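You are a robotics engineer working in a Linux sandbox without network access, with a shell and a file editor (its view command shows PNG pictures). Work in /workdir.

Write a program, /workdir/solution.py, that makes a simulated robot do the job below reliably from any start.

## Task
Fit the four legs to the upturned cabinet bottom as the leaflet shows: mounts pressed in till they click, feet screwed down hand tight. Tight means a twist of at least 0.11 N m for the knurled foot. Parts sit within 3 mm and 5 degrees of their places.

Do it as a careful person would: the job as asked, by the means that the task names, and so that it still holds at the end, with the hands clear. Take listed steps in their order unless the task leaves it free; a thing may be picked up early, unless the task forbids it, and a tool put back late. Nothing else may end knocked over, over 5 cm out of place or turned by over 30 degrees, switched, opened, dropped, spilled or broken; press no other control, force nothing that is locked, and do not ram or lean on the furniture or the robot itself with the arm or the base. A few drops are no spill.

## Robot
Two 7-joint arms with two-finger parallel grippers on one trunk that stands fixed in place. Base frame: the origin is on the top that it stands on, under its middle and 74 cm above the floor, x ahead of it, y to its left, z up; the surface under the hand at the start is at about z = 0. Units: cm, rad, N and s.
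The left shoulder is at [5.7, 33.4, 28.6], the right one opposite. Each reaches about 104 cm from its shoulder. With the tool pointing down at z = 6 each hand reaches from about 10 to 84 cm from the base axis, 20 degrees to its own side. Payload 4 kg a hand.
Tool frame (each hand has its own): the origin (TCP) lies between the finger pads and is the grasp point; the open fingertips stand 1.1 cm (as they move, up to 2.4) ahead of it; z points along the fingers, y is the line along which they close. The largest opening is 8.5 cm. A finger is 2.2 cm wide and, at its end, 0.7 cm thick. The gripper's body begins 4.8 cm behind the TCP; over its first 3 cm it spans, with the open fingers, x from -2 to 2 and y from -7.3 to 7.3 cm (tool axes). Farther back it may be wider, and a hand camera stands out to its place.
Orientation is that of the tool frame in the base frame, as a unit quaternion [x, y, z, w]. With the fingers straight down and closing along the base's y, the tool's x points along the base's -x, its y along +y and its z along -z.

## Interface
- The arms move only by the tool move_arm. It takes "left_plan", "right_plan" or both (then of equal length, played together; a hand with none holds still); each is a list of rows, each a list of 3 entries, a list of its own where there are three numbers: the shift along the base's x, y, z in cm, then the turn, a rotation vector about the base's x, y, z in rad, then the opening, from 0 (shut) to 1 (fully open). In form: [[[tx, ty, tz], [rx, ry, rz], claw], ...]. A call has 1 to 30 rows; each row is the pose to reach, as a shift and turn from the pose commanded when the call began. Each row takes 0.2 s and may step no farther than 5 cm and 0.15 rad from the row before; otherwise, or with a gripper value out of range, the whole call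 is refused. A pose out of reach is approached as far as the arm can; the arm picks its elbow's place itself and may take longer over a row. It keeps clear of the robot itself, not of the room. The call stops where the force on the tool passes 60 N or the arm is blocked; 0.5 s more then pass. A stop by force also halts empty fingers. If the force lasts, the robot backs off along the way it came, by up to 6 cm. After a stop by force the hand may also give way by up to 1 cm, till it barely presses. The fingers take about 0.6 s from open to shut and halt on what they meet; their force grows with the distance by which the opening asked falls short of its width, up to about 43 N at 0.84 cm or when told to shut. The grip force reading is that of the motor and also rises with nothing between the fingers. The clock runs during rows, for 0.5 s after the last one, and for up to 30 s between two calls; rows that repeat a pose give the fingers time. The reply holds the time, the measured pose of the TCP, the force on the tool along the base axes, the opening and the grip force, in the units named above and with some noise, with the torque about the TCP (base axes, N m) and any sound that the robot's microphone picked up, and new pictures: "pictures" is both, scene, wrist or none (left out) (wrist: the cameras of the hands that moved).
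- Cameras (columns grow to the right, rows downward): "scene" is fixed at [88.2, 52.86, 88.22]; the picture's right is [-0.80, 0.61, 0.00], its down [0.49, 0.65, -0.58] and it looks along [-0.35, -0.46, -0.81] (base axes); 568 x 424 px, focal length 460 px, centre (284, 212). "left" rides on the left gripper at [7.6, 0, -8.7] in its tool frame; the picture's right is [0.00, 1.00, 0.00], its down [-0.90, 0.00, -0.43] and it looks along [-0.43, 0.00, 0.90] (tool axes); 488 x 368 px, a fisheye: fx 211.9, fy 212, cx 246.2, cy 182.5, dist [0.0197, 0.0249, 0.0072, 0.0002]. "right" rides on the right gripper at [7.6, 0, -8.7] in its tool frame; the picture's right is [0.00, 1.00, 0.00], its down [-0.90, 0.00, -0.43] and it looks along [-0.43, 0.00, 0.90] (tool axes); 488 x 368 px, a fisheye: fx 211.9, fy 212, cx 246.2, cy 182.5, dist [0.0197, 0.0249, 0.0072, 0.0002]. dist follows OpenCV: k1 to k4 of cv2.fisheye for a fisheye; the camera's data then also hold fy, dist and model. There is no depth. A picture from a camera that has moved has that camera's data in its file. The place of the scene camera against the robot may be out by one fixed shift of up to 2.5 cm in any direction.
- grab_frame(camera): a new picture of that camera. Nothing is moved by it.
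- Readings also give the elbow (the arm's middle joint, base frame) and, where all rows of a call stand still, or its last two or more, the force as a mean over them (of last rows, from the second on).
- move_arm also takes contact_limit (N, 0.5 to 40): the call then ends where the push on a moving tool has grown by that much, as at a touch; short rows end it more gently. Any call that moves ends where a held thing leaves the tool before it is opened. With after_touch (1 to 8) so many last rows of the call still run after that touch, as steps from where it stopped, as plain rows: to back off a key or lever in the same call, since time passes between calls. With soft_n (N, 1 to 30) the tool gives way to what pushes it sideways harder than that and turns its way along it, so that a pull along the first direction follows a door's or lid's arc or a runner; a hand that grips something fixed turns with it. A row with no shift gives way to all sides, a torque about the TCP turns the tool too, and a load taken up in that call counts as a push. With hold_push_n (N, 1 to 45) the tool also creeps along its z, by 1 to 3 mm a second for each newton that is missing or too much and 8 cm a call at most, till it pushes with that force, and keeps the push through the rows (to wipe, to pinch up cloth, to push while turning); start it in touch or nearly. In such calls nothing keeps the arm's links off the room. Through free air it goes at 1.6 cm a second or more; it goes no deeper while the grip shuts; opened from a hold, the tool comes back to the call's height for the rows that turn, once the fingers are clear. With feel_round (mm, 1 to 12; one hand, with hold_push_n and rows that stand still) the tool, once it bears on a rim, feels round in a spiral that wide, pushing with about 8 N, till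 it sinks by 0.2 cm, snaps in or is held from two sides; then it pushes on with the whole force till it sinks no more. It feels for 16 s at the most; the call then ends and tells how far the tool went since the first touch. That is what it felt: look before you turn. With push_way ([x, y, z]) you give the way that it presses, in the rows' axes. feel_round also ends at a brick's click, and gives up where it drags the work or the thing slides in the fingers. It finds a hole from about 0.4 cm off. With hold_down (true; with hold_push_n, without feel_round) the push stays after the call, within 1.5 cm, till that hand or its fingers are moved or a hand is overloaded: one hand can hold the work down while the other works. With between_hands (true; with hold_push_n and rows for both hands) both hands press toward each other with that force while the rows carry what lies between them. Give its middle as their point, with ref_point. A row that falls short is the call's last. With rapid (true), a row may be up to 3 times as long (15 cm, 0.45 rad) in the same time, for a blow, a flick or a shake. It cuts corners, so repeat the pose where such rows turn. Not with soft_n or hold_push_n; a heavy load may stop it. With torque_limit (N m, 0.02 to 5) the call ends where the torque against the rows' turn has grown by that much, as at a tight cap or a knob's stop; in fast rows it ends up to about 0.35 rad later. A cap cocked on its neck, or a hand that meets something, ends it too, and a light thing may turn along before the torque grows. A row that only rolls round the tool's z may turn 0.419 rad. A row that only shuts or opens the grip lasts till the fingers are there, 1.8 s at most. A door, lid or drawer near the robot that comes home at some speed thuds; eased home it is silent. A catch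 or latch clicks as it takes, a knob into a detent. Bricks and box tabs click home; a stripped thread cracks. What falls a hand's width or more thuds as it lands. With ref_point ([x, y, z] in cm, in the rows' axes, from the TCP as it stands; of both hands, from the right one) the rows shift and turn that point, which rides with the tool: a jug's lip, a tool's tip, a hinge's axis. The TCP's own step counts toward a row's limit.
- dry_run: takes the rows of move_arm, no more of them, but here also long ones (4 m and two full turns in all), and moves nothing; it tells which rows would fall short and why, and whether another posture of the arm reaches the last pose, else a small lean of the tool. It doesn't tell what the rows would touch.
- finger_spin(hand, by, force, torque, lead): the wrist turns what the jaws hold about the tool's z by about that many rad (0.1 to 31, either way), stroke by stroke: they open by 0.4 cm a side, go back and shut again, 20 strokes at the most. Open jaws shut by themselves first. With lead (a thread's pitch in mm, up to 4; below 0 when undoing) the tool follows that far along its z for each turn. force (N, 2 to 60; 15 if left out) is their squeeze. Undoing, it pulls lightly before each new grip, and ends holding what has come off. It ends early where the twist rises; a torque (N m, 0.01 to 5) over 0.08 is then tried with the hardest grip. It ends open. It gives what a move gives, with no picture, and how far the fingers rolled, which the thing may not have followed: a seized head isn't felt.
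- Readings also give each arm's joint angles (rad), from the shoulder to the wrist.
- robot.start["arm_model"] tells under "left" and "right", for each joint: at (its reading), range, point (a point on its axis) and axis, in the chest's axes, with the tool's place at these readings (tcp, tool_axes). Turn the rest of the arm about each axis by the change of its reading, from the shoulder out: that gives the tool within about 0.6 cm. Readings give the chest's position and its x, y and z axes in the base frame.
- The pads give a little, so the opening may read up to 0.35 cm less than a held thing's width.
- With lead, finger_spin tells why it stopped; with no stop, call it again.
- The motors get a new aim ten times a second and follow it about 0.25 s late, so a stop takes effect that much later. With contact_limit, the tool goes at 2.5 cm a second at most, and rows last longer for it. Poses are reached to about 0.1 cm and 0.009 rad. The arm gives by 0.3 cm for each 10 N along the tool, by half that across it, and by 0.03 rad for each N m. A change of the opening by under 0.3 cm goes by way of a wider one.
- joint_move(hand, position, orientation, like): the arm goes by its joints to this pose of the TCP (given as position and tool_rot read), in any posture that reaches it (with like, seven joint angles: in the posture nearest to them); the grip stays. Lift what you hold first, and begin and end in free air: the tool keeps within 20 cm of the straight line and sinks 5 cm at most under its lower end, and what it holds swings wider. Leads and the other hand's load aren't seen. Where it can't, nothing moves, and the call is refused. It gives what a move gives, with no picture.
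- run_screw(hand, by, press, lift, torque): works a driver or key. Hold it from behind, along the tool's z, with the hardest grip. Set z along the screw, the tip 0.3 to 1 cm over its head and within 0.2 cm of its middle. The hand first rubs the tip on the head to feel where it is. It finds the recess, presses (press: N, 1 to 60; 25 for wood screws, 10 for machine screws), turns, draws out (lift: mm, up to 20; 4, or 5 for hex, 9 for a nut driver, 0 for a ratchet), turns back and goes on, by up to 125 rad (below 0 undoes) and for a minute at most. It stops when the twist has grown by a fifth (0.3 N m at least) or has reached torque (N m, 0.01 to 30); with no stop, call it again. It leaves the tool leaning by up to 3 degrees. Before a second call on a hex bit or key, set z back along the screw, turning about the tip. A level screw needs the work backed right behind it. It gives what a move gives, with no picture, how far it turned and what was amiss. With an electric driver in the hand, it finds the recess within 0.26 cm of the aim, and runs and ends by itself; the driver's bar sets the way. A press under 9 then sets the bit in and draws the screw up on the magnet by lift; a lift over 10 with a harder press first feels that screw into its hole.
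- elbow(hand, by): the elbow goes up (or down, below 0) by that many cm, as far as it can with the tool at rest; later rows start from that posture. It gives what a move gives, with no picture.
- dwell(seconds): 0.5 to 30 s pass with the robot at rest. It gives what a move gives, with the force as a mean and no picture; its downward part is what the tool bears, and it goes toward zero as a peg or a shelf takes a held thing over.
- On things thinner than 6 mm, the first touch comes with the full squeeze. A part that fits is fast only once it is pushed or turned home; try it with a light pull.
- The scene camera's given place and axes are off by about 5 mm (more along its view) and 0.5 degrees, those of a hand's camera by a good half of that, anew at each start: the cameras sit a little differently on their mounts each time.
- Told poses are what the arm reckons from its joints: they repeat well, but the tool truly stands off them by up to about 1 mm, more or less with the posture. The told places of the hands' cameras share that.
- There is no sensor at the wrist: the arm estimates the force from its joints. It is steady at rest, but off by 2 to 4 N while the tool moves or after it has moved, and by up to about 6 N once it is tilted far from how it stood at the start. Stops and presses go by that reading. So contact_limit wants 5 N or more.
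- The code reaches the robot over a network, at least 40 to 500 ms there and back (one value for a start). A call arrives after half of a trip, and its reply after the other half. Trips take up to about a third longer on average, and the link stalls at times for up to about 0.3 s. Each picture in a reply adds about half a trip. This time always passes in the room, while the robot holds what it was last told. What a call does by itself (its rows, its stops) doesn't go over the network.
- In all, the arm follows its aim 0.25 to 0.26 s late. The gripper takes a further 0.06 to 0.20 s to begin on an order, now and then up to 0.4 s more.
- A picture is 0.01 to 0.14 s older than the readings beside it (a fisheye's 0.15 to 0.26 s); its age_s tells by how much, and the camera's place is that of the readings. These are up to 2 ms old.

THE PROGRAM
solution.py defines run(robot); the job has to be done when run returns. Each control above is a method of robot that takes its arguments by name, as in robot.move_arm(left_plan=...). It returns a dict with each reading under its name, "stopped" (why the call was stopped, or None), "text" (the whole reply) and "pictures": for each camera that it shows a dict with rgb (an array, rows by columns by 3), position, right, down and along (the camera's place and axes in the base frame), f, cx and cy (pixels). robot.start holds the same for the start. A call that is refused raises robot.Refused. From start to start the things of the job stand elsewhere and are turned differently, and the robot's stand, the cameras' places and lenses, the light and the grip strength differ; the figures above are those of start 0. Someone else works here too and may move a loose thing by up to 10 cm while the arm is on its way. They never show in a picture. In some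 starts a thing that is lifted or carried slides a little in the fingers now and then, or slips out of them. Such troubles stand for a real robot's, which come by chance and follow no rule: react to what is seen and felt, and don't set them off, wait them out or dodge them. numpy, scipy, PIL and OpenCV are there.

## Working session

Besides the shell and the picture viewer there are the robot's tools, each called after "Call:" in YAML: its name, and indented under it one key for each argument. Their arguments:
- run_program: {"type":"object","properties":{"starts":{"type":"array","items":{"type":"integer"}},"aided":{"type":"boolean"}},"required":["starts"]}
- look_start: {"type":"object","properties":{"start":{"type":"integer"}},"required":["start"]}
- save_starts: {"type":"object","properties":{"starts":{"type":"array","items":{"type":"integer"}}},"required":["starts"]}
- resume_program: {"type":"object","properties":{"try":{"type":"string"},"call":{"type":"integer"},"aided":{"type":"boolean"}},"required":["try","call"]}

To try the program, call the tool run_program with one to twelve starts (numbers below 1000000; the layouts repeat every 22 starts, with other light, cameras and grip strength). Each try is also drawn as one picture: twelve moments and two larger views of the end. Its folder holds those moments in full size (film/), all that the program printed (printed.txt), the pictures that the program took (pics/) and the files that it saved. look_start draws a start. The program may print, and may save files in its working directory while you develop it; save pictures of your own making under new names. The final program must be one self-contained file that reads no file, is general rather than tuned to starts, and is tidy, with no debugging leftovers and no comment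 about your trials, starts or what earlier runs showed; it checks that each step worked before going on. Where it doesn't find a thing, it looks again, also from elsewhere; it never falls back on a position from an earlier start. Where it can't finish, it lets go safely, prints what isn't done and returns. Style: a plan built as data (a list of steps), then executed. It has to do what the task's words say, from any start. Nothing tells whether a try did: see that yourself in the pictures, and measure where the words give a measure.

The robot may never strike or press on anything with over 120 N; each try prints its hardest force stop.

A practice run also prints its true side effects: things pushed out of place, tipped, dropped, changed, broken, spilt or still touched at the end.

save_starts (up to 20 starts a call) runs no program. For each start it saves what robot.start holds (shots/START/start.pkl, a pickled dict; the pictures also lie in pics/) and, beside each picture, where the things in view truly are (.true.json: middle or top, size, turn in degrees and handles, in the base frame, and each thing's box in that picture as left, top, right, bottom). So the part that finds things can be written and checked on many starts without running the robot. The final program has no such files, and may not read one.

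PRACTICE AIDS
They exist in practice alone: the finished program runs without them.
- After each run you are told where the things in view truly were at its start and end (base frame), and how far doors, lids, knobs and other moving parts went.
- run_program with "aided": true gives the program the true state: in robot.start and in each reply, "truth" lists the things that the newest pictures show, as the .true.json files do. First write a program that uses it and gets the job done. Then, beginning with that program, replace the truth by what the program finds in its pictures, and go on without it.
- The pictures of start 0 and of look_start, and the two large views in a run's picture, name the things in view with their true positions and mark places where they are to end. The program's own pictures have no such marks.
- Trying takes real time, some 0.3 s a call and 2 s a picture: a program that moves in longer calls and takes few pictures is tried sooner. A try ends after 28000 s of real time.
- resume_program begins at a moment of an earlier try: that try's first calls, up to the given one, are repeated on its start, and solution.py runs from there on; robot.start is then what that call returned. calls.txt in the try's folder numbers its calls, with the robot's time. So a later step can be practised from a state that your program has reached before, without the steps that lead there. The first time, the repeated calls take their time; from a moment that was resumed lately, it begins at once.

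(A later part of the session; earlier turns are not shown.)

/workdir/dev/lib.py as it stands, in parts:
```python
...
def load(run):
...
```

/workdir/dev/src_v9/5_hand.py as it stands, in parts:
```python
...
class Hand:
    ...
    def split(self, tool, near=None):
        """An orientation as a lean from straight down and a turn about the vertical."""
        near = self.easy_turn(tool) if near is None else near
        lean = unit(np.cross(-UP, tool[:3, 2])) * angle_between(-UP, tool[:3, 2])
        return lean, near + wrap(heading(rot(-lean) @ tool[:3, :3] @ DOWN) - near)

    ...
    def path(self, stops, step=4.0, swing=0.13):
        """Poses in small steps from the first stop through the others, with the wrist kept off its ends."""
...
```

Call:
run_program:
  starts: [7000,7001,7002,7003,7004,7005,7006,7007,7008,7009,7010]

```text
start 7000: the program ran to its end; ended at 2299 s after 1069 calls; force stops 0; side effects: none; picture: runs/037_start7000/film.png
truly, at the start (base frame, cm): cabinet leg middle [43.2, 30.7, 5.2], turned -106.0 degrees; cabinet leg middle [68.1, 36.3, 5.2], turned -41.0 degrees; cabinet leg middle [72.3, 29.0, 4.3], turned -41.0 degrees; cabinet leg middle [51.4, 32.4, 5.2], turned 65.0 degrees; leg mount middle [73.0, -7.7, 2.0], turned -72.0 degrees; leg mount middle [62.7, -31.5, 3.1], turned 180.0 degrees; leg mount middle [31.6, -35.5, 2.0], turned -93.0 degrees; leg mount middle [64.7, -41.1, 2.4], turned -118.0 degrees; knurled foot middle [51.0, -34.3, 2.9], turned -53.0 degrees; knurled foot middle [33.1, -24.9, 2.0], turned 4.0 degrees; knurled foot middle [34.4, 30.2, 2.0], turned -157.0 degrees; knurled foot middle [67.6, 43.4, 2.9], turned -96.0 degrees; leg leaflet middle [24.1, 1.0, 13.3], turned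 88.0 degrees; cabinet bottom panel middle [53.0, 3.0, 1.8], turned 90.0 degrees; leg job board middle [53.5, 3.0, 1.9], turned 90.0 degrees
truly, at the end (base frame, cm): cabinet leg middle [43.8, -8.2, 7.5], turned 178.0 degrees; cabinet leg middle [43.8, 14.2, 7.5], turned -92.0 degrees; cabinet leg middle [62.2, -8.2, 7.5], turned -92.0 degrees; cabinet leg middle [62.2, 14.2, 7.5], turned -3.0 degrees; leg mount middle [62.2, -8.2, 3.5], turned -89.0 degrees; leg mount middle [62.2, 14.2, 3.5], turned 90.0 degrees; leg mount middle [43.8, -8.2, 3.5], turned -90.0 degrees; leg mount middle [43.8, 14.2, 3.5], turned -90.0 degrees; knurled foot middle [62.2, -8.2, 11.1], turned -24.0 degrees; knurled foot middle [43.8, -8.2, 11.1], turned 80.0 degrees; knurled foot middle [43.8, 14.2, 11.1], turned 158.0 degrees; knurled foot middle [62.2, 14.2, 11.1], turned -157.0 degrees; crew t-shirt middle [41.9, -56.7, 4.6], its own corners (two of the hem, then the upper outer ends) [[28.6, -57.1, 0.6], [42.7, -55.2, 0.5], [32.4, -66.9, 0.8], [33.9, -51.2, 0.5]], the middle of its top edge [55.2, -59.9, 1.3], 14% lying open; washing tray middle [28.0, -58.5, 2.5], turned 90.0 degrees; crew t-shirt middle [14.1, -60.3, 4.6], its own corners (two of the hem, then the upper outer ends) [[27.3, -60.0, 0.6], [13.3, -61.8, 0.5], [23.6, -50.1, 0.8], [22.1, -65.9, 0.5]], the middle of its top edge [0.8, -57.1, 1.3], 14% lying open
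screw on foot 1: the foot slipped out of the right hand
Foot 1 is down and bore a twist of 0.20 N m.
screw on foot 2: the foot is no longer where it was
screw on foot 2: the left hand has no clear way
screw on foot 2: the left hand has no clear way
screw on foot 2: the left hand has no clear way
screw on foot 2: the left hand has no clear way
screw on foot 2: the left hand has no clear way
Foot 2 is down and bore a twist of 0.21 N m.
Foot 3 is down and bore a twist of 0.20 N m.
Foot 4 is down and bore a twist of 0.21 N m.
All four legs are fitted.

start 7001: the program ran to its end; ended at 1568 s after 655 calls; force stops 0; side effects: none; picture: runs/037_start7001/film.png
truly, at the start (base frame, cm): cabinet leg middle [52.9, 30.7, 5.2], turned 73.0 degrees; cabinet leg middle [31.4, 24.9, 4.3], turned 166.0 degrees; cabinet leg middle [72.1, 29.4, 4.3], turned -9.0 degrees; cabinet leg middle [69.1, 23.0, 5.2], turned -8.0 degrees; leg mount middle [71.9, -12.2, 2.0], turned 88.0 degrees; leg mount middle [68.8, -43.4, 2.7], turned 145.0 degrees; leg mount middle [50.9, -32.0, 3.1], turned 180.0 degrees; leg mount middle [49.4, -48.8, 2.9], turned 9.0 degrees; knurled foot middle [31.7, -46.1, 2.0], turned -53.0 degrees; knurled foot middle [30.9, -33.1, 2.0], turned -145.0 degrees; knurled foot middle [41.6, 23.9, 3.0], turned -129.0 degrees; knurled foot middle [55.8, 21.9, 2.9], turned -113.0 degrees; leg leaflet middle [23.7, -4.7, 13.3], turned 89.0 degrees; cabinet bottom panel middle [53.0, -7.0, 1.8], turned 90.0 degrees; leg job board middle [53.5, -7.0, 1.9], turned 90.0 degrees
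truly, at the end (base frame, cm): cabinet leg middle [43.8, 4.2, 7.5], turned 88.0 degrees; cabinet leg middle [43.8, -18.2, 7.5], turned 88.0 degrees; cabinet leg middle [62.2, 4.2, 7.5], turned -3.0 degrees; cabinet leg middle [62.2, -18.2, 7.5], turned -93.0 degrees; leg mount middle [62.2, -18.2, 3.5], turned 90.0 degrees; leg mount middle [43.8, 4.2, 3.5], turned 90.0 degrees; leg mount middle [62.2, 4.2, 3.5], turned 90.0 degrees; leg mount middle [43.8, -18.2, 3.5], turned -90.0 degrees; knurled foot middle [43.8, -18.2, 11.1], turned -17.0 degrees; knurled foot middle [62.2, -18.2, 11.1], turned -87.0 degrees; knurled foot middle [43.8, 4.2, 11.1], turned 116.0 degrees; knurled foot middle [62.2, 4.2, 11.1], turned -160.0 degrees; crew t-shirt middle [41.9, -66.7, 4.6], its own corners (two of the hem, then the upper outer ends) [[28.6, -67.1, 0.6], [42.7, -65.2, 0.5], [32.4, -76.9, 0.8], [33.9, -61.2, 0.5]], the middle of its top edge [55.2, -69.9, 1.3], 14% lying open; washing tray middle [28.0, -68.5, 2.5], turned 90.0 degrees; crew t-shirt middle [14.1, -70.3, 4.6], its own corners (two of the hem, then the upper outer ends) [[27.4, -69.9, 0.6], [13.3, -71.8, 0.5], [23.6, -60.1, 0.8], [22.1, -75.8, 0.5]], the middle of its top edge [0.8, -67.1, 1.3], 14% lying open
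Foot 1 is down and bore a twist of 0.20 N m.
Foot 2 is down and bore a twist of 0.23 N m.
Foot 3 is down and bore a twist of 0.21 N m.
Foot 4 is down and bore a twist of 0.20 N m.
All four legs are fitted.

start 7002: the program ran to its end; ended at 1621 s after 667 calls; force stops 0; side effects: none; picture: runs/037_start7002/film.png
truly, at the start (base frame, cm): cabinet leg middle [69.4, 39.5, 5.2], turned -18.0 degrees; cabinet leg middle [69.0, 28.5, 5.2], turned 70.0 degrees; cabinet leg middle [39.5, 44.7, 5.2], turned -132.0 degrees; cabinet leg middle [52.9, 42.8, 5.2], turned 76.0 degrees; leg mount middle [71.5, -21.0, 2.4], turned 69.0 degrees; leg mount middle [68.0, -36.5, 2.8], turned 57.0 degrees; leg mount middle [56.4, -22.3, 3.1], turned 85.0 degrees; leg mount middle [50.9, -31.5, 3.1], turned 180.0 degrees; knurled foot middle [32.2, -26.1, 2.0], turned -99.0 degrees; knurled foot middle [37.5, -37.8, 2.9], turned 177.0 degrees; knurled foot middle [48.4, 30.8, 3.0], turned -161.0 degrees; knurled foot middle [34.9, 28.8, 1.9], turned -176.0 degrees; cabinet bottom panel middle [53.0, 3.0, 1.8], turned 90.0 degrees; leg leaflet middle [20.8, 1.3, 13.3], turned 85.0 degrees; leg job board middle [53.5, 3.0, 1.9], turned 90.0 degrees
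truly, at the end (base frame, cm): cabinet leg middle [62.2, 14.2, 7.5], turned -93.0 degrees; cabinet leg middle [62.2, -8.2, 7.5], turned -2.0 degrees; cabinet leg middle [43.8, 14.2, 7.5], turned 178.0 degrees; cabinet leg middle [43.8, -8.2, 7.5], turned -3.0 degrees; leg mount middle [62.2, 14.2, 3.5], turned 90.0 degrees; leg mount middle [43.8, 14.2, 3.5], turned 90.0 degrees; leg mount middle [62.2, -8.2, 3.5], turned 90.0 degrees; leg mount middle [43.8, -8.2, 3.5], turned 90.0 degrees; knurled foot middle [62.2, -8.2, 11.1], turned -74.0 degrees; knurled foot middle [43.8, -8.2, 11.1], turned -153.0 degrees; knurled foot middle [62.2, 14.2, 11.1], turned -105.0 degrees; knurled foot middle [43.8, 14.2, 11.1], turned 101.0 degrees; crew t-shirt middle [41.9, -56.7, 4.6], its own corners (two of the hem, then the upper outer ends) [[28.6, -57.1, 0.6], [42.7, -55.2, 0.5], [32.4, -66.9, 0.8], [33.9, -51.2, 0.5]], the middle of its top edge [55.2, -59.9, 1.3], 14% lying open; washing tray middle [28.0, -58.5, 2.5], turned 90.0 degrees; crew t-shirt middle [14.1, -60.3, 4.6], its own corners (two of the hem, then the upper outer ends) [[27.3, -60.0, 0.6], [13.3, -61.8, 0.5], [23.6, -50.1, 0.8], [22.1, -65.9, 0.5]], the middle of its top edge [0.8, -57.1, 1.3], 14% lying open
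Foot 1 is down and bore a twist of 0.20 N m.
Foot 2 is down and bore a twist of 0.20 N m.
Foot 3 is down and bore a twist of 0.20 N m.
Foot 4 is down and bore a twist of 0.20 N m.
All four legs are fitted.

start 7003: the program ran to its end; ended at 1522 s after 640 calls; force stops 0; side effects: none; picture: runs/037_start7003/film.png
truly, at the start (base frame, cm): cabinet leg middle [58.4, 45.2, 5.2], turned 85.0 degrees; cabinet leg middle [64.4, 31.7, 5.2], turned -96.0 degrees; cabinet leg middle [73.5, 19.3, 4.3], turned 173.0 degrees; cabinet leg middle [39.7, 44.7, 5.2], turned -37.0 degrees; leg mount middle [65.9, -23.4, 3.1], turned 13.0 degrees; leg mount middle [67.9, -36.0, 2.9], turned 26.0 degrees; leg mount middle [49.7, -25.1, 2.8], turned -178.0 degrees; leg mount middle [50.9, -31.5, 3.1], turned 180.0 degrees; knurled foot middle [35.2, -23.3, 2.0], turned -74.0 degrees; knurled foot middle [38.6, -36.8, 2.9], turned -153.0 degrees; knurled foot middle [37.2, 30.9, 2.9], turned -51.0 degrees; knurled foot middle [68.7, 44.4, 2.9], turned 86.0 degrees; cabinet bottom panel middle [53.0, 3.0, 1.8], turned 90.0 degrees; leg job board middle [53.5, 3.0, 1.9], turned 90.0 degrees; leg leaflet middle [23.9, 3.6, 13.3], turned 92.0 degrees
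truly, at the end (base frame, cm): cabinet leg middle [43.8, 14.2, 7.5], turned 88.0 degrees; cabinet leg middle [62.2, 14.2, 7.5], turned -92.0 degrees; cabinet leg middle [62.2, -8.2, 7.5], turned 177.0 degrees; cabinet leg middle [43.8, -8.2, 7.5], turned -93.0 degrees; leg mount middle [62.2, -8.2, 3.5], turned -90.0 degrees; leg mount middle [43.8, 14.2, 3.5], turned 90.0 degrees; leg mount middle [62.2, 14.2, 3.5], turned -90.0 degrees; leg mount middle [43.8, -8.2, 3.5], turned 90.0 degrees; knurled foot middle [62.2, -8.2, 11.1], turned -44.0 degrees; knurled foot middle [43.8, -8.2, 11.1], turned -161.0 degrees; knurled foot middle [62.2, 14.2, 11.1], turned -83.0 degrees; knurled foot middle [43.8, 14.2, 11.1], turned 50.0 degrees; crew t-shirt middle [41.9, -56.7, 4.6], its own corners (two of the hem, then the upper outer ends) [[28.6, -57.1, 0.6], [42.7, -55.2, 0.5], [32.4, -66.9, 0.8], [33.9, -51.2, 0.5]], the middle of its top edge [55.2, -59.9, 1.3], 14% lying open; washing tray middle [28.0, -58.5, 2.5], turned 90.0 degrees; crew t-shirt middle [14.1, -60.3, 4.6], its own corners (two of the hem, then the upper outer ends) [[27.3, -60.0, 0.6], [13.3, -61.8, 0.5], [23.6, -50.1, 0.8], [22.1, -65.9, 0.5]], the middle of its top edge [0.8, -57.1, 1.3], 14% lying open
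Foot 1 is down and bore a twist of 0.21 N m.
Foot 2 is down and bore a twist of 0.15 N m.
Foot 3 is down and bore a twist of 0.20 N m.
Foot 4 is down and bore a twist of 0.20 N m.
All four legs are fitted.

start 7004: the program ran to its end; ended at 1630 s after 624 calls; force stops 0; side effects: none; picture: runs/037_start7004/film.png
truly, at the start (base frame, cm): cabinet leg middle [50.4, 26.3, 5.2], turned -75.0 degrees; cabinet leg middle [70.2, 21.4, 5.2], turned 9.0 degrees; cabinet leg middle [73.9, 36.0, 4.3], turned -13.0 degrees; cabinet leg middle [51.4, 39.2, 5.2], turned -92.0 degrees; leg mount middle [65.8, -23.3, 3.1], turned 31.0 degrees; leg mount middle [62.7, -31.5, 3.1], turned 180.0 degrees; leg mount middle [52.8, -39.3, 2.9], turned 0.0 degrees; leg mount middle [33.8, -33.0, 1.9], turned -66.0 degrees; knurled foot middle [44.5, -29.3, 3.0], turned 94.0 degrees; knurled foot middle [32.9, -23.5, 2.0], turned -175.0 degrees; knurled foot middle [72.1, 7.3, 2.0], turned 75.0 degrees; knurled foot middle [62.0, 40.2, 2.9], turned -33.0 degrees; cabinet bottom panel middle [53.0, 3.0, 1.8], turned 90.0 degrees; leg job board middle [53.5, 3.0, 1.9], turned 90.0 degrees; leg leaflet middle [23.9, 2.8, 13.3], turned 89.0 degrees; crew t-shirt middle [41.9, -56.7, 4.6], its own corners (two of the hem, then the upper outer ends) [[28.6, -57.1, 0.6], [42.7, -55.2, 0.5], [32.4, -66.9, 0.8], [33.9, -51.2, 0.5]], the middle of its top edge [55.2, -59.9, 1.3], 14% lying open
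truly, at the end (base frame, cm): cabinet leg middle [62.2, 14.2, 7.5], turned -92.0 degrees; cabinet leg middle [62.2, -8.2, 7.5], turned -3.0 degrees; cabinet leg middle [43.8, 14.2, 7.5], turned -93.0 degrees; cabinet leg middle [43.8, -8.2, 7.5], turned 178.0 degrees; leg mount middle [62.2, -8.2, 3.5], turned 90.0 degrees; leg mount middle [62.2, 14.2, 3.5], turned 90.0 degrees; leg mount middle [43.8, 14.2, 3.5], turned -90.0 degrees; leg mount middle [43.8, -8.2, 3.5], turned -90.0 degrees; knurled foot middle [43.8, 14.2, 11.1], turned 137.0 degrees; knurled foot middle [43.8, -8.2, 11.1], turned -89.0 degrees; knurled foot middle [62.2, -8.2, 11.1], turned 61.0 degrees; knurled foot middle [62.2, 14.2, 11.1], turned -60.0 degrees; crew t-shirt middle [41.9, -56.7, 4.6], its own corners (two of the hem, then the upper outer ends) [[28.6, -57.1, 0.6], [42.7, -55.2, 0.5], [32.4, -66.9, 0.8], [33.9, -51.2, 0.5]], the middle of its top edge [55.2, -59.9, 1.3], 14% lying open; washing tray middle [28.0, -58.5, 2.5], turned 90.0 degrees; crew t-shirt middle [14.1, -60.3, 4.6], its own corners (two of the hem, then the upper outer ends) [[27.3, -60.0, 0.6], [13.3, -61.8, 0.5], [23.6, -50.1, 0.8], [22.1, -65.9, 0.5]], the middle of its top edge [0.8, -57.1, 1.3], 14% lying open
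Foot 1 is down and bore a twist of 0.20 N m.
Foot 2 is down and bore a twist of 0.20 N m.
Foot 3 is down and bore a twist of 0.20 N m.
Foot 4 is down and bore a twist of 0.20 N m.
All four legs are fitted.

start 7005: the program ran to its end; ended at 1608 s after 675 calls; force stops 0; side effects: none; picture: runs/037_start7005/film.png
truly, at the start (base frame, cm): cabinet leg middle [47.2, 37.6, 5.2], turned 169.0 degrees; cabinet leg middle [61.1, 27.9, 5.2], turned -90.0 degrees; cabinet leg middle [70.3, 38.4, 5.2], turned 39.0 degrees; cabinet leg middle [61.4, 38.9, 5.2], turned -71.0 degrees; leg mount middle [65.1, -25.3, 3.0], turned -30.0 degrees; leg mount middle [67.0, -44.6, 2.9], turned -32.0 degrees; leg mount middle [71.9, -9.2, 2.0], turned -89.0 degrees; leg mount middle [50.9, -36.5, 3.1], turned 180.0 degrees; knurled foot middle [46.6, -43.9, 2.9], turned 12.0 degrees; knurled foot middle [33.4, -34.5, 2.0], turned 130.0 degrees; knurled foot middle [33.8, 23.5, 2.0], turned -94.0 degrees; knurled foot middle [37.0, 34.2, 2.9], turned -21.0 degrees; leg leaflet middle [21.8, -6.4, 13.3], turned 98.0 degrees; cabinet bottom panel middle [53.0, -2.0, 1.8], turned 90.0 degrees; leg job board middle [53.5, -2.0, 1.9], turned 90.0 degrees
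truly, at the end (base frame, cm): cabinet leg middle [43.8, -13.2, 7.5], turned 88.0 degrees; cabinet leg middle [62.2, -13.2, 7.5], turned -93.0 degrees; cabinet leg middle [43.8, 9.2, 7.5], turned -3.0 degrees; cabinet leg middle [62.2, 9.2, 7.5], turned -93.0 degrees; leg mount middle [62.2, 9.2, 3.5], turned -90.0 degrees; leg mount middle [43.8, 9.2, 3.5], turned -90.0 degrees; leg mount middle [62.2, -13.2, 3.5], turned -90.0 degrees; leg mount middle [43.8, -13.2, 3.5], turned 90.0 degrees; knurled foot middle [62.2, -13.2, 11.1], turned 4.0 degrees; knurled foot middle [43.8, -13.2, 11.1], turned 154.0 degrees; knurled foot middle [62.2, 9.2, 11.1], turned -88.0 degrees; knurled foot middle [43.8, 9.2, 11.1], turned -50.0 degrees; crew t-shirt middle [41.9, -61.7, 4.6], its own corners (two of the hem, then the upper outer ends) [[28.6, -62.1, 0.6], [42.7, -60.2, 0.5], [32.4, -71.9, 0.8], [33.9, -56.2, 0.5]], the middle of its top edge [55.2, -64.9, 1.3], 14% lying open; washing tray middle [28.0, -63.5, 2.5], turned 90.0 degrees; crew t-shirt middle [14.1, -65.3, 4.6], its own corners (two of the hem, then the upper outer ends) [[27.4, -64.9, 0.6], [13.3, -66.8, 0.5], [23.6, -55.1, 0.8], [22.1, -70.8, 0.5]], the middle of its top edge [0.8, -62.1, 1.3], 14% lying open
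Foot 1 is down and bore a twist of 0.21 N m.
Foot 2 is down and bore a twist of 0.20 N m.
Foot 3 is down and bore a twist of 0.20 N m.
Foot 4 is down and bore a twist of 0.20 N m.
All four legs are fitted.

start 7006: the program ran to its end; ended at 1819 s after 759 calls; force stops 0; side effects: none; picture: runs/037_start7006/film.png
truly, at the start (base frame, cm): cabinet leg middle [63.3, 30.8, 5.2], turned -98.0 degrees; cabinet leg middle [68.9, 34.0, 5.2], turned -145.0 degrees; cabinet leg middle [56.6, 31.7, 5.2], turned 93.0 degrees; cabinet leg middle [44.2, 45.5, 5.2], turned 106.0 degrees; leg mount middle [71.9, -15.7, 2.0], turned 95.0 degrees; leg mount middle [69.8, -27.5, 2.9], turned 80.0 degrees; leg mount middle [52.3, -18.3, 2.8], turned -174.0 degrees; leg mount middle [45.4, -36.5, 2.9], turned 21.0 degrees; knurled foot middle [34.2, -30.0, 2.0], turned 91.0 degrees; knurled foot middle [61.1, -35.7, 2.9], turned 93.0 degrees; knurled foot middle [60.2, 40.4, 2.9], turned -151.0 degrees; knurled foot middle [46.0, 32.0, 2.9], turned 3.0 degrees; cabinet bottom panel middle [53.0, 3.0, 1.8], turned 90.0 degrees; leg job board middle [53.5, 3.0, 1.9], turned 90.0 degrees; leg leaflet middle [21.0, -2.6, 13.3], turned 87.0 degrees
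truly, at the end (base frame, cm): cabinet leg middle [62.2, -8.2, 7.5], turned 178.0 degrees; cabinet leg middle [43.8, -8.2, 7.5], turned 177.0 degrees; cabinet leg middle [62.2, 14.2, 7.5], turned 88.0 degrees; cabinet leg middle [43.8, 14.2, 7.5], turned 87.0 degrees; leg mount middle [62.2, -8.2, 3.5], turned 90.0 degrees; leg mount middle [43.8, 14.2, 3.5], turned 90.0 degrees; leg mount middle [62.2, 14.2, 3.5], turned 90.0 degrees; leg mount middle [43.8, -8.2, 3.5], turned -90.0 degrees; knurled foot middle [43.8, -8.2, 11.1], turned 121.0 degrees; knurled foot middle [62.2, -8.2, 11.1], turned 33.0 degrees; knurled foot middle [43.8, 14.2, 11.1], turned 144.0 degrees; knurled foot middle [62.2, 14.2, 11.1], turned 49.0 degrees; crew t-shirt middle [41.9, -56.7, 4.6], its own corners (two of the hem, then the upper outer ends) [[28.6, -57.1, 0.6], [42.7, -55.2, 0.5], [32.4, -66.9, 0.8], [33.9, -51.2, 0.5]], the middle of its top edge [55.2, -59.9, 1.3], 14% lying open; washing tray middle [28.0, -58.5, 2.5], turned 90.0 degrees; crew t-shirt middle [14.1, -60.3, 4.6], its own corners (two of the hem, then the upper outer ends) [[27.3, -60.0, 0.6], [13.3, -61.8, 0.5], [23.6, -50.1, 0.8], [22.1, -65.9, 0.5]], the middle of its top edge [0.8, -57.1, 1.3], 14% lying open
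Foot 1 is down and bore a twist of 0.21 N m.
Foot 2 is down and bore a twist of 0.18 N m.
Foot 3 is down and bore a twist of 0.20 N m.
screw on foot 4: the foot is no longer where it was
Foot 4 is down and bore a twist of 0.21 N m.
All four legs are fitted.

start 7007: the program ran to its end; ended at 1593 s after 687 calls; force stops 0; side effects: none; picture: runs/037_start7007/film.png
truly, at the start (base frame, cm): cabinet leg middle [45.8, 31.5, 5.2], turned -16.0 degrees; cabinet leg middle [59.8, 46.3, 5.2], turned 108.0 degrees; cabinet leg middle [69.7, 33.6, 5.2], turned -81.0 degrees; cabinet leg middle [58.6, 40.4, 5.2], turned 128.0 degrees; leg mount middle [67.6, -38.3, 2.9], turned -9.0 degrees; leg mount middle [63.2, -22.7, 3.1], turned -87.0 degrees; leg mount middle [50.9, -22.0, 3.1], turned 180.0 degrees; leg mount middle [71.3, -20.2, 2.4], turned 70.0 degrees; knurled foot middle [36.6, -25.9, 2.9], turned -39.0 degrees; knurled foot middle [34.5, -37.0, 2.0], turned -12.0 degrees; knurled foot middle [34.2, 30.5, 2.0], turned 42.0 degrees; knurled foot middle [45.0, 44.7, 2.9], turned -14.0 degrees; leg leaflet middle [23.1, 1.1, 13.3], turned 94.0 degrees; cabinet bottom panel middle [53.0, 3.0, 1.8], turned 90.0 degrees; leg job board middle [53.5, 3.0, 1.9], turned 90.0 degrees
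truly, at the end (base frame, cm): cabinet leg middle [62.2, 14.2, 7.5], turned -2.0 degrees; cabinet leg middle [43.8, 14.2, 7.5], turned 88.0 degrees; cabinet leg middle [62.2, -8.2, 7.5], turned -93.0 degrees; cabinet leg middle [43.8, -8.2, 7.5], turned 87.0 degrees; leg mount middle [43.8, 14.2, 3.5], turned -90.0 degrees; leg mount middle [62.2, -8.2, 3.5], turned -90.0 degrees; leg mount middle [43.8, -8.2, 3.5], turned 90.0 degrees; leg mount middle [62.2, 14.2, 3.5], turned 90.0 degrees; knurled foot middle [62.2, -8.2, 11.1], turned -71.0 degrees; knurled foot middle [43.8, -8.2, 11.1], turned 19.0 degrees; knurled foot middle [62.2, 14.2, 11.1], turned 37.0 degrees; knurled foot middle [43.8, 14.2, 11.1], turned -51.0 degrees; crew t-shirt middle [41.9, -56.7, 4.6], its own corners (two of the hem, then the upper outer ends) [[28.6, -57.1, 0.6], [42.7, -55.2, 0.5], [32.4, -66.9, 0.8], [33.9, -51.2, 0.5]], the middle of its top edge [55.2, -59.9, 1.3], 14% lying open; washing tray middle [28.0, -58.5, 2.5], turned 90.0 degrees; crew t-shirt middle [14.1, -60.3, 4.6], its own corners (two of the hem, then the upper outer ends) [[27.3, -60.0, 0.6], [13.3, -61.8, 0.5], [23.6, -50.1, 0.8], [22.1, -65.9, 0.5]], the middle of its top edge [0.8, -57.1, 1.3], 14% lying open
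Foot 1 is down and bore a twist of 0.21 N m.
Foot 2 is down and bore a twist of 0.15 N m.
Foot 3 is down and bore a twist of 0.21 N m.
Foot 4 is down and bore a twist of 0.21 N m.
All four legs are fitted.

start 7008: the program ran to its end; ended at 1701 s after 718 calls; force stops 0; side effects: none; picture: runs/037_start7008/film.png
truly, at the start (base frame, cm): cabinet leg middle [63.2, 31.8, 5.2], turned -51.0 degrees; cabinet leg middle [43.1, 35.7, 5.2], turned -20.0 degrees; cabinet leg middle [37.6, 30.6, 5.2], turned 103.0 degrees; cabinet leg middle [69.3, 16.4, 5.2], turned 99.0 degrees; leg mount middle [31.5, -37.6, 2.0], turned 96.0 degrees; leg mount middle [70.2, -44.4, 2.4], turned 53.0 degrees; leg mount middle [73.5, -33.2, 2.4], turned 84.0 degrees; leg mount middle [54.4, -32.0, 3.1], turned 106.0 degrees; knurled foot middle [45.7, -39.1, 2.9], turned -162.0 degrees; knurled foot middle [60.3, -45.7, 2.9], turned 16.0 degrees; knurled foot middle [35.0, 22.1, 2.0], turned 8.0 degrees; knurled foot middle [53.3, 31.2, 2.9], turned 90.0 degrees; cabinet bottom panel middle [53.0, -7.0, 1.8], turned 90.0 degrees; leg job board middle [53.5, -7.0, 1.9], turned 90.0 degrees; leg leaflet middle [22.2, -6.2, 13.3], turned 92.0 degrees; crew t-shirt middle [41.9, -66.7, 4.6], its own corners (two of the hem, then the upper outer ends) [[28.6, -67.1, 0.6], [42.7, -65.2, 0.5], [32.4, -76.9, 0.8], [33.9, -61.2, 0.5]], the middle of its top edge [55.2, -69.9, 1.3], 14% lying open
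truly, at the end (base frame, cm): cabinet leg middle [62.2, 4.2, 7.5], turned -92.0 degrees; cabinet leg middle [43.8, 4.2, 7.5], turned -92.0 degrees; cabinet leg middle [43.8, -18.2, 7.5], turned -3.0 degrees; cabinet leg middle [62.2, -18.2, 7.5], turned 178.0 degrees; leg mount middle [43.8, -18.2, 3.5], turned 90.0 degrees; leg mount middle [43.8, 4.2, 3.5], turned 90.0 degrees; leg mount middle [62.2, 4.2, 3.5], turned -90.0 degrees; leg mount middle [62.2, -18.2, 3.5], turned 90.0 degrees; knurled foot middle [62.2, -18.2, 11.1], turned -141.0 degrees; knurled foot middle [43.8, -18.2, 11.1], turned 45.0 degrees; knurled foot middle [43.8, 4.2, 11.1], turned -32.0 degrees; knurled foot middle [62.2, 4.2, 11.1], turned 45.0 degrees; crew t-shirt middle [41.9, -66.7, 4.6], its own corners (two of the hem, then the upper outer ends) [[28.6, -67.1, 0.6], [42.7, -65.2, 0.5], [32.4, -76.9, 0.8], [33.9, -61.2, 0.5]], the middle of its top edge [55.2, -69.9, 1.3], 14% lying open; washing tray middle [28.0, -68.5, 2.5], turned 90.0 degrees; crew t-shirt middle [14.1, -70.3, 4.6], its own corners (two of the hem, then the upper outer ends) [[27.3, -70.0, 0.6], [13.3, -71.8, 0.5], [23.6, -60.1, 0.8], [22.1, -75.9, 0.5]], the middle of its top edge [0.8, -67.1, 1.3], 14% lying open
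Foot 1 is down and bore a twist of 0.21 N m.
Foot 2 is down and bore a twist of 0.17 N m.
Foot 3 is down and bore a twist of 0.20 N m.
Foot 4 is down and bore a twist of 0.20 N m.
All four legs are fitted.

start 7009: the program ran to its end; ended at 2152 s after 915 calls; force stops 0; side effects: none; picture: runs/037_start7009/film.png
truly, at the start (base frame, cm): cabinet leg middle [44.4, 39.3, 5.2], turned 59.0 degrees; cabinet leg middle [72.3, 4.6, 4.3], turned 105.0 degrees; cabinet leg middle [69.3, 28.2, 5.2], turned 52.0 degrees; cabinet leg middle [62.9, 39.7, 5.2], turned -118.0 degrees; leg mount middle [62.7, -27.0, 3.1], turned 180.0 degrees; leg mount middle [70.3, -39.2, 2.4], turned 23.0 degrees; leg mount middle [50.9, -27.0, 3.1], turned 180.0 degrees; leg mount middle [54.6, -34.8, 3.0], turned -24.0 degrees; knurled foot middle [43.3, -43.3, 2.9], turned -60.0 degrees; knurled foot middle [30.7, -37.2, 2.0], turned -66.0 degrees; knurled foot middle [50.4, 21.4, 2.9], turned 92.0 degrees; knurled foot middle [34.6, 33.3, 1.9], turned -132.0 degrees; cabinet bottom panel middle [53.0, -2.0, 1.8], turned 90.0 degrees; leg job board middle [53.5, -2.0, 1.9], turned 90.0 degrees; leg leaflet middle [21.3, -4.2, 13.3], turned 89.0 degrees
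truly, at the end (base frame, cm): cabinet leg middle [43.8, -13.2, 7.5], turned -2.0 degrees; cabinet leg middle [43.8, 9.2, 7.5], turned -93.0 degrees; cabinet leg middle [62.2, -13.2, 7.5], turned -2.0 degrees; cabinet leg middle [62.2, 9.2, 7.5], turned 177.0 degrees; leg mount middle [62.2, -13.2, 3.5], turned 90.0 degrees; leg mount middle [43.8, 9.2, 3.5], turned 90.0 degrees; leg mount middle [62.2, 9.2, 3.5], turned 90.0 degrees; leg mount middle [43.8, -13.2, 3.5], turned -90.0 degrees; knurled foot middle [62.2, -13.2, 11.1], turned 11.0 degrees; knurled foot middle [43.8, -13.2, 11.1], turned 7.0 degrees; knurled foot middle [62.2, 9.2, 11.1], turned 74.0 degrees; knurled foot middle [43.8, 9.2, 11.1], turned -4.0 degrees; crew t-shirt middle [41.9, -61.7, 4.6], its own corners (two of the hem, then the upper outer ends) [[28.6, -62.1, 0.6], [42.7, -60.2, 0.5], [32.4, -71.9, 0.8], [33.9, -56.2, 0.5]], the middle of its top edge [55.2, -64.9, 1.3], 14% lying open; washing tray middle [28.0, -63.5, 2.5], turned 90.0 degrees; crew t-shirt middle [14.1, -65.3, 4.6], its own corners (two of the hem, then the upper outer ends) [[27.3, -65.0, 0.6], [13.3, -66.8, 0.5], [23.6, -55.1, 0.8], [22.1, -70.9, 0.5]], the middle of its top edge [0.8, -62.1, 1.3], 14% lying open
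Foot 1 is down and bore a twist of 0.15 N m.
Foot 2 is down and bore a twist of 0.21 N m.
Foot 3 is down and bore a twist of 0.21 N m.
Foot 4 is down and bore a twist of 0.19 N m.
All four legs are fitted.

start 7010: the program ran to its end; ended at 1812 s after 676 calls; force stops 0; side effects: none; picture: runs/037_start7010/film.png
truly, at the start (base frame, cm): cabinet leg middle [65.5, 23.5, 5.2], turned 110.0 degrees; cabinet leg middle [67.6, 35.3, 4.3], turned -77.0 degrees; cabinet leg middle [52.0, 26.2, 5.2], turned 7.0 degrees; cabinet leg middle [42.3, 40.4, 5.2], turned 25.0 degrees; leg mount middle [65.2, -27.7, 2.9], turned 87.0 degrees; leg mount middle [68.9, -38.1, 2.4], turned 92.0 degrees; leg mount middle [45.9, -27.0, 3.1], turned 180.0 degrees; leg mount middle [55.6, -42.2, 2.9], turned -60.0 degrees; knurled foot middle [35.5, -27.0, 3.1], turned 90.0 degrees; knurled foot middle [26.1, -27.7, 2.0], turned 94.0 degrees; knurled foot middle [45.1, 22.0, 2.9], turned 166.0 degrees; knurled foot middle [32.7, 24.5, 2.9], turned 148.0 degrees; cabinet bottom panel middle [48.0, -2.0, 1.8], turned 90.0 degrees; leg job board middle [48.5, -2.0, 1.9], turned 90.0 degrees; leg leaflet middle [20.2, -2.0, 13.3], turned 90.0 degrees
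truly, at the end (base frame, cm): cabinet leg middle [57.2, -13.2, 7.5], turned 177.0 degrees; cabinet leg middle [38.8, 9.2, 7.5], turned -92.0 degrees; cabinet leg middle [57.2, 9.2, 7.5], turned -2.0 degrees; cabinet leg middle [38.8, -13.2, 7.5], turned -3.0 degrees; leg mount middle [57.2, -13.2, 3.5], turned 90.0 degrees; leg mount middle [38.8, 9.2, 3.5], turned -90.0 degrees; leg mount middle [57.2, 9.2, 3.5], turned 90.0 degrees; leg mount middle [38.8, -13.2, 3.5], turned -90.0 degrees; knurled foot middle [57.2, -13.2, 11.1], turned 143.0 degrees; knurled foot middle [38.8, -13.2, 11.1], turned -148.0 degrees; knurled foot middle [57.2, 9.2, 11.1], turned 153.0 degrees; knurled foot middle [38.8, 9.2, 11.1], turned 91.0 degrees; crew t-shirt middle [36.9, -61.7, 4.6], its own corners (two of the hem, then the upper outer ends) [[23.6, -62.1, 0.6], [37.7, -60.2, 0.5], [27.4, -71.9, 0.8], [28.9, -56.2, 0.5]], the middle of its top edge [50.2, -64.9, 1.3], 14% lying open; washing tray middle [23.0, -63.5, 2.5], turned 90.0 degrees
Foot 1 is down and bore a twist of 0.20 N m.
Foot 2 is down and bore a twist of 0.15 N m.
Foot 3 is down and bore a twist of 0.21 N m.
Foot 4 is down and bore a twist of 0.20 N m.
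All four legs are fitted.
```

```bash
cd /workdir; ls runs/037_start7000 runs/037_start7000/pics | head -20; ls runs/037_start7000/pics | wc -l; head -c 1200 runs/037_start7000/calls.txt; echo; wc runs/037_start7000/calls.txt; grep -c dry_run runs/037_start7000/calls.txt
```

```text
runs/037_start7000:
calls.txt
film
film.png
pics
printed.txt
solution.py

runs/037_start7000/pics:
000_left.json
000_left.png
000_right.json
000_right.png
000_scene.json
000_scene.png
006_right.json
006_right.png
010_right.json
010_right.png
013_right.json
402
1 0.1 s dry_run
2 6.3 s move_arm
3 6.4 s dry_run
4 8.7 s move_arm
5 9.4 s move_arm
6 11.2 s dry_run
7 12.7 s move_arm
8 13.5 s move_arm
9 13.7 s dry_run
10 15.5 s move_arm
11 16.3 s move_arm
12 16.5 s dry_run
13 20.5 s move_arm
14 21.3 s move_arm
15 21.4 s dry_run
16 25.0 s move_arm
17 25.9 s move_arm
18 26.0 s dry_run
19 27.8 s move_arm
20 28.6 s move_arm
21 28.8 s dry_run
22 31.0 s move_arm
23 31.8 s move_arm
24 32.0 s dry_run
25 34.2 s move_arm
26 35.0 s move_arm
27 35.2 s dry_run
28 38.5 s move_arm
29 39.4 s move_arm
30 39.5 s dry_run
31 43.1 s move_arm
32 44.0 s move_arm
33 44.1 s dry_run
34 46.3 s move_arm
35 47.1 s move_arm
36 47.3 s dry_run
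37 49.5 s move_arm
38 50.3 s move_arm
39 50.4 s dry_run
40 52.9 s move_arm
41 53.7 s move_arm
42 54.3 s dry_run
43 60.1 s move_arm
44 60.2 s dry_run
45 66.7 s move_arm
46 67.4 s move_arm
47 67.6 s dry_run
48 69.5 s move_arm
49 70.2 s move_arm
50 70.4 s dry_run
51 74.4 s move_arm
52 75.2 s move_arm
53 75.4 s dry_run
54 79.0 s move_arm
55 79.8 s move_arm
56 79.9 s dry_run
57 81.8 s move_arm
58 82.5 s move_arm
59 82.7 s dry_run
60 85.1 s move_arm
61 85.9 s move_arm
62 86.0 s dry_run
63 87.8 s move_arm
64 88.6 s move_arm
65 88.8 s dry_run
66
 1051  4204 22282 runs/037_start7000/calls.txt
221
```

View /workdir/runs/037_start7000/film.png

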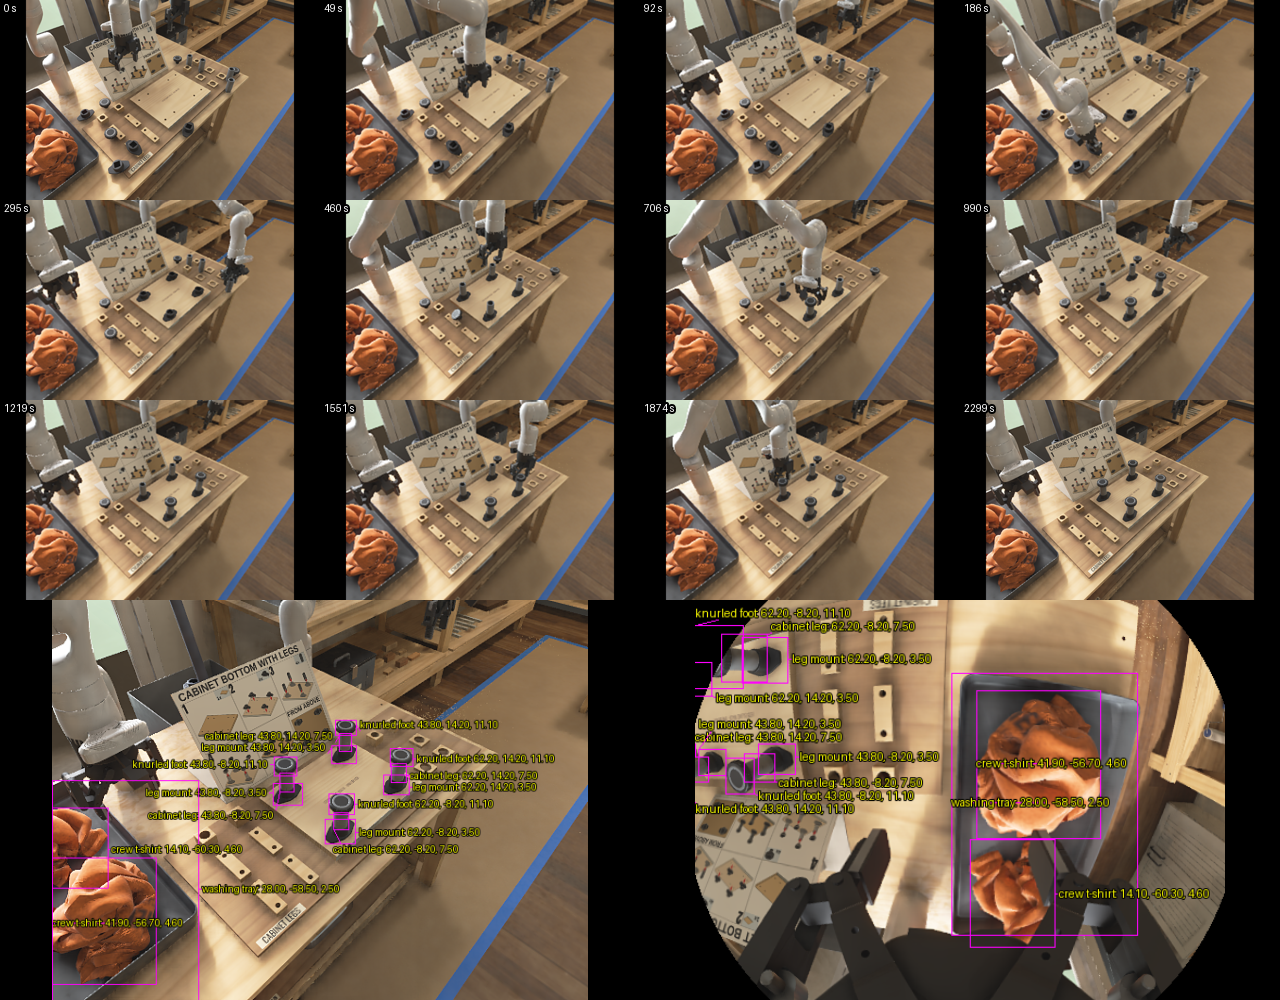

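```bash
cd /workdir && python - <<'EOF'
import json, glob, os, re
calls = [l.split() for l in open('runs/037_start7000/calls.txt')]
out = []
for c in calls:
    if 900 < float(c[1]) < 1480: out.append('%s:%s%s' % (c[0], {'dry_run': 'd', 'move_arm': 'm', 'joint_move': 'JOINT', 'finger_spin': 'SPIN'}.get(c[3], c[3]), '(%s)' % c[1] if int(c[0]) % 10 == 0 else ''))
print(' '.join(out))
fs = sorted(glob.glob('runs/037_start7000/pics/*.json'))
print(json.load(open(fs[10])).keys())
for f in fs[95:165]:
    j = json.load(open(f)); print(os.path.basename(f)[:-5], [round(x) for x in j['position']], end='; ')
EOF
```

```text
445:m 446:m 447:m 448:m 449:m 450:m(909.1) 451:d 452:m 453:m 454:m 455:m 456:m 457:m 458:m 459:m 460:m(927.9) 461:m 462:m 463:d 464:d 465:d 466:d 467:d 468:m 469:d 470:m(940.2) 471:m 472:d 473:m 474:m 475:d 476:m 477:m 478:d 479:m 480:m(955.5) 481:d 482:m 483:m 484:d 485:m 486:m 487:d 488:m 489:m 490:d(967.9) 491:m 492:m 493:d 494:m 495:m 496:d 497:m 498:d 499:m 500:d(983.2) 501:m 502:d 503:d 504:m 505:m 506:d 507:m 508:m 509:d 510:m(996.6) 511:m 512:d 513:m 514:m 515:d 516:m 517:m 518:d 519:m 520:m(1008.3) 521:d 522:m 523:m 524:m 525:d 526:m 527:d 528:m 529:d 530:m(1043.0) 531:d 532:m 533:m 534:d 535:m 536:m 537:d 538:m 539:m 540:d(1061.8) 541:m 542:m 543:d 544:m 545:m 546:d 547:m 548:m 549:d 550:m(1075.8) 551:m 552:d 553:m 554:m 555:d 556:m 557:m 558:d 559:m 560:d(1089.3) 561:m 562:d 563:m 564:d 565:d 566:m 567:m 568:d 569:m 570:m(1101.7) 571:d 572:m 573:m 574:d 575:m 576:m 577:d 578:m 579:m 580:d(1114.0) 581:m 582:m 583:d 584:m 585:m 586:m 587:d 588:m 589:d 590:m(1147.7) 591:d 592:m 593:d 594:m 595:m 596:d 597:m 598:m 599:d 600:m(1169.1) 601:m 602:d 603:m 604:m 605:d 606:m 607:m 608:d 609:m 610:m(1181.6) 611:d 612:m 613:m 614:d 615:m 616:m 617:d 618:m 619:m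 620:d(1191.5) 621:m 622:d 623:m 624:d 625:m 626:d 627:d 628:m 629:m 630:d(1207.0) 631:m 632:m 633:d 634:m 635:m 636:d 637:m 638:m 639:d 640:m(1221.3) 641:m 642:d 643:m 644:m 645:d 646:m 647:m 648:m 649:d 650:m(1255.5) 651:d 652:m 653:d 654:m 655:d 656:m 657:m 658:d 659:m 660:m(1275.9) 661:d 662:m 663:m 664:d 665:m 666:m 667:d 668:m 669:m 670:d(1286.8) 671:m 672:m 673:d 674:m 675:m 676:d 677:m 678:m 679:d 680:m(1299.1) 681:m 682:d 683:m 684:d 685:m 686:d 687:m 688:d 689:d 690:m(1314.8) 691:m 692:d 693:m 694:m 695:d 696:m 697:m 698:d 699:m 700:m(1327.4) 701:d 702:m 703:m 704:d 705:m 706:m 707:d 708:m 709:m 710:m(1354.9) 711:d 712:m 713:d 714:m 715:d 716:m 717:d 718:m 719:m 720:d(1375.1) 721:m 722:m 723:d 724:m 725:m 726:d 727:m 728:m 729:d 730:m(1391.7) 731:m 732:d 733:m 734:m 735:d 736:m 737:m 738:d 739:m 740:m(1403.5) 741:d 742:m 743:m 744:d 745:m 746:d 747:m 748:d 749:m 750:d(1417.4) 751:d 752:m 753:m 754:d 755:m 756:m 757:d 758:m 759:m 760:d(1429.7) 761:m 762:m 763:d 764:m 765:m 766:d 767:m 768:m 769:d 770:m(1443.2) 771:m 772:m 773:d 774:m
dict_keys(['position', 'right', 'down', 'along', 'f', 'cx', 'cy', 'fy', 'dist', 'model', 'age_s'])
460_right [52, -14, 32]; 463_right [53, -33, 32]; 468_left [66, 6, 31]; 471_left [68, 24, 31]; 474_left [68, 40, 31]; 477_left [47, 31, 33]; 480_left [38, 42, 34]; 483_left [37, 25, 34]; 486_left [52, 20, 32]; 489_left [53, 39, 32]; 494_left [56, 36, 20]; 501_left [56, 0, 19]; 503_left [63, 13, 28]; 510_left [68, 9, 31]; 520_right [45, 4, 34]; 523_right [66, 0, 31]; 526_right [68, -18, 31]; 529_right [68, -34, 31]; 532_right [47, -26, 33]; 535_right [38, -37, 34]; 538_right [37, -19, 34]; 541_right [52, -14, 32]; 544_right [53, -33, 32]; 556_left [68, 24, 31]; 560_left [68, 40, 31]; 563_left [47, 31, 33]; 566_left [38, 43, 34]; 569_left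 [37, 25, 34]; 572_left [52, 20, 32]; 575_left [53, 39, 32]; 576_left [53, 39, 32]; 588_right [46, 4, 34]; 591_right [66, 0, 31]; 594_right [67, -18, 31]; 597_right [68, -34, 31]; 600_right [47, -25, 33]; 603_right [38, -37, 34]; 606_right [37, -20, 34]; 609_right [52, -14, 32]; 612_right [53, -33, 32]; 624_left [67, 24, 31]; 628_left [68, 40, 31]; 631_left [47, 31, 33]; 634_left [38, 43, 34]; 637_left [37, 25, 34]; 640_left [52, 20, 32]; 643_left [53, 39, 32]; 644_left [53, 39, 32]; 656_right [45, 4, 34]; 659_right [66, 0, 31]; 662_right [68, -18, 31]; 665_right [68, -34, 31]; 668_right [47, -25, 33]; 671_right [38, -37, 34]; 674_right [37, -20, 34]; 677_right [52, -14, 32]; 680_right [53, -33, 32]; 692_left [68, 24, 31]; 695_left [68, 40, 31]; 698_left [47, 31, 33]; 701_left [38, 43, 34]; 705_left [37, 25, 34]; 708_left [52, 20, 32]; 711_left [53, 39, 32]; 712_left [53, 39, 32]; 723_right [45, 4, 34]; 726_right [66, 0, 31]; 729_right [67, -18, 31]; 732_right [67, -34, 31]; 736_right [47, -25, 33]; 
```

```bash
cd /workdir; cmp solution.py dev/final_v9.py && echo same; wc -l src/*.py; ls runs | tail -15
```

```text
same
  175 src/1_geometry.py
  167 src/2_things.py
  154 src/3_views.py
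  188 src/4_parts.py
  158 src/5_hand.py
  250 src/6_bench.py
  464 src/7_job.py
 1556 total
036_start440
036_start441
036_start442
036_start443
037_start7000
037_start7001
037_start7002
037_start7003
037_start7004
037_start7005
037_start7006
037_start7007
037_start7008
037_start7009
037_start7010
```

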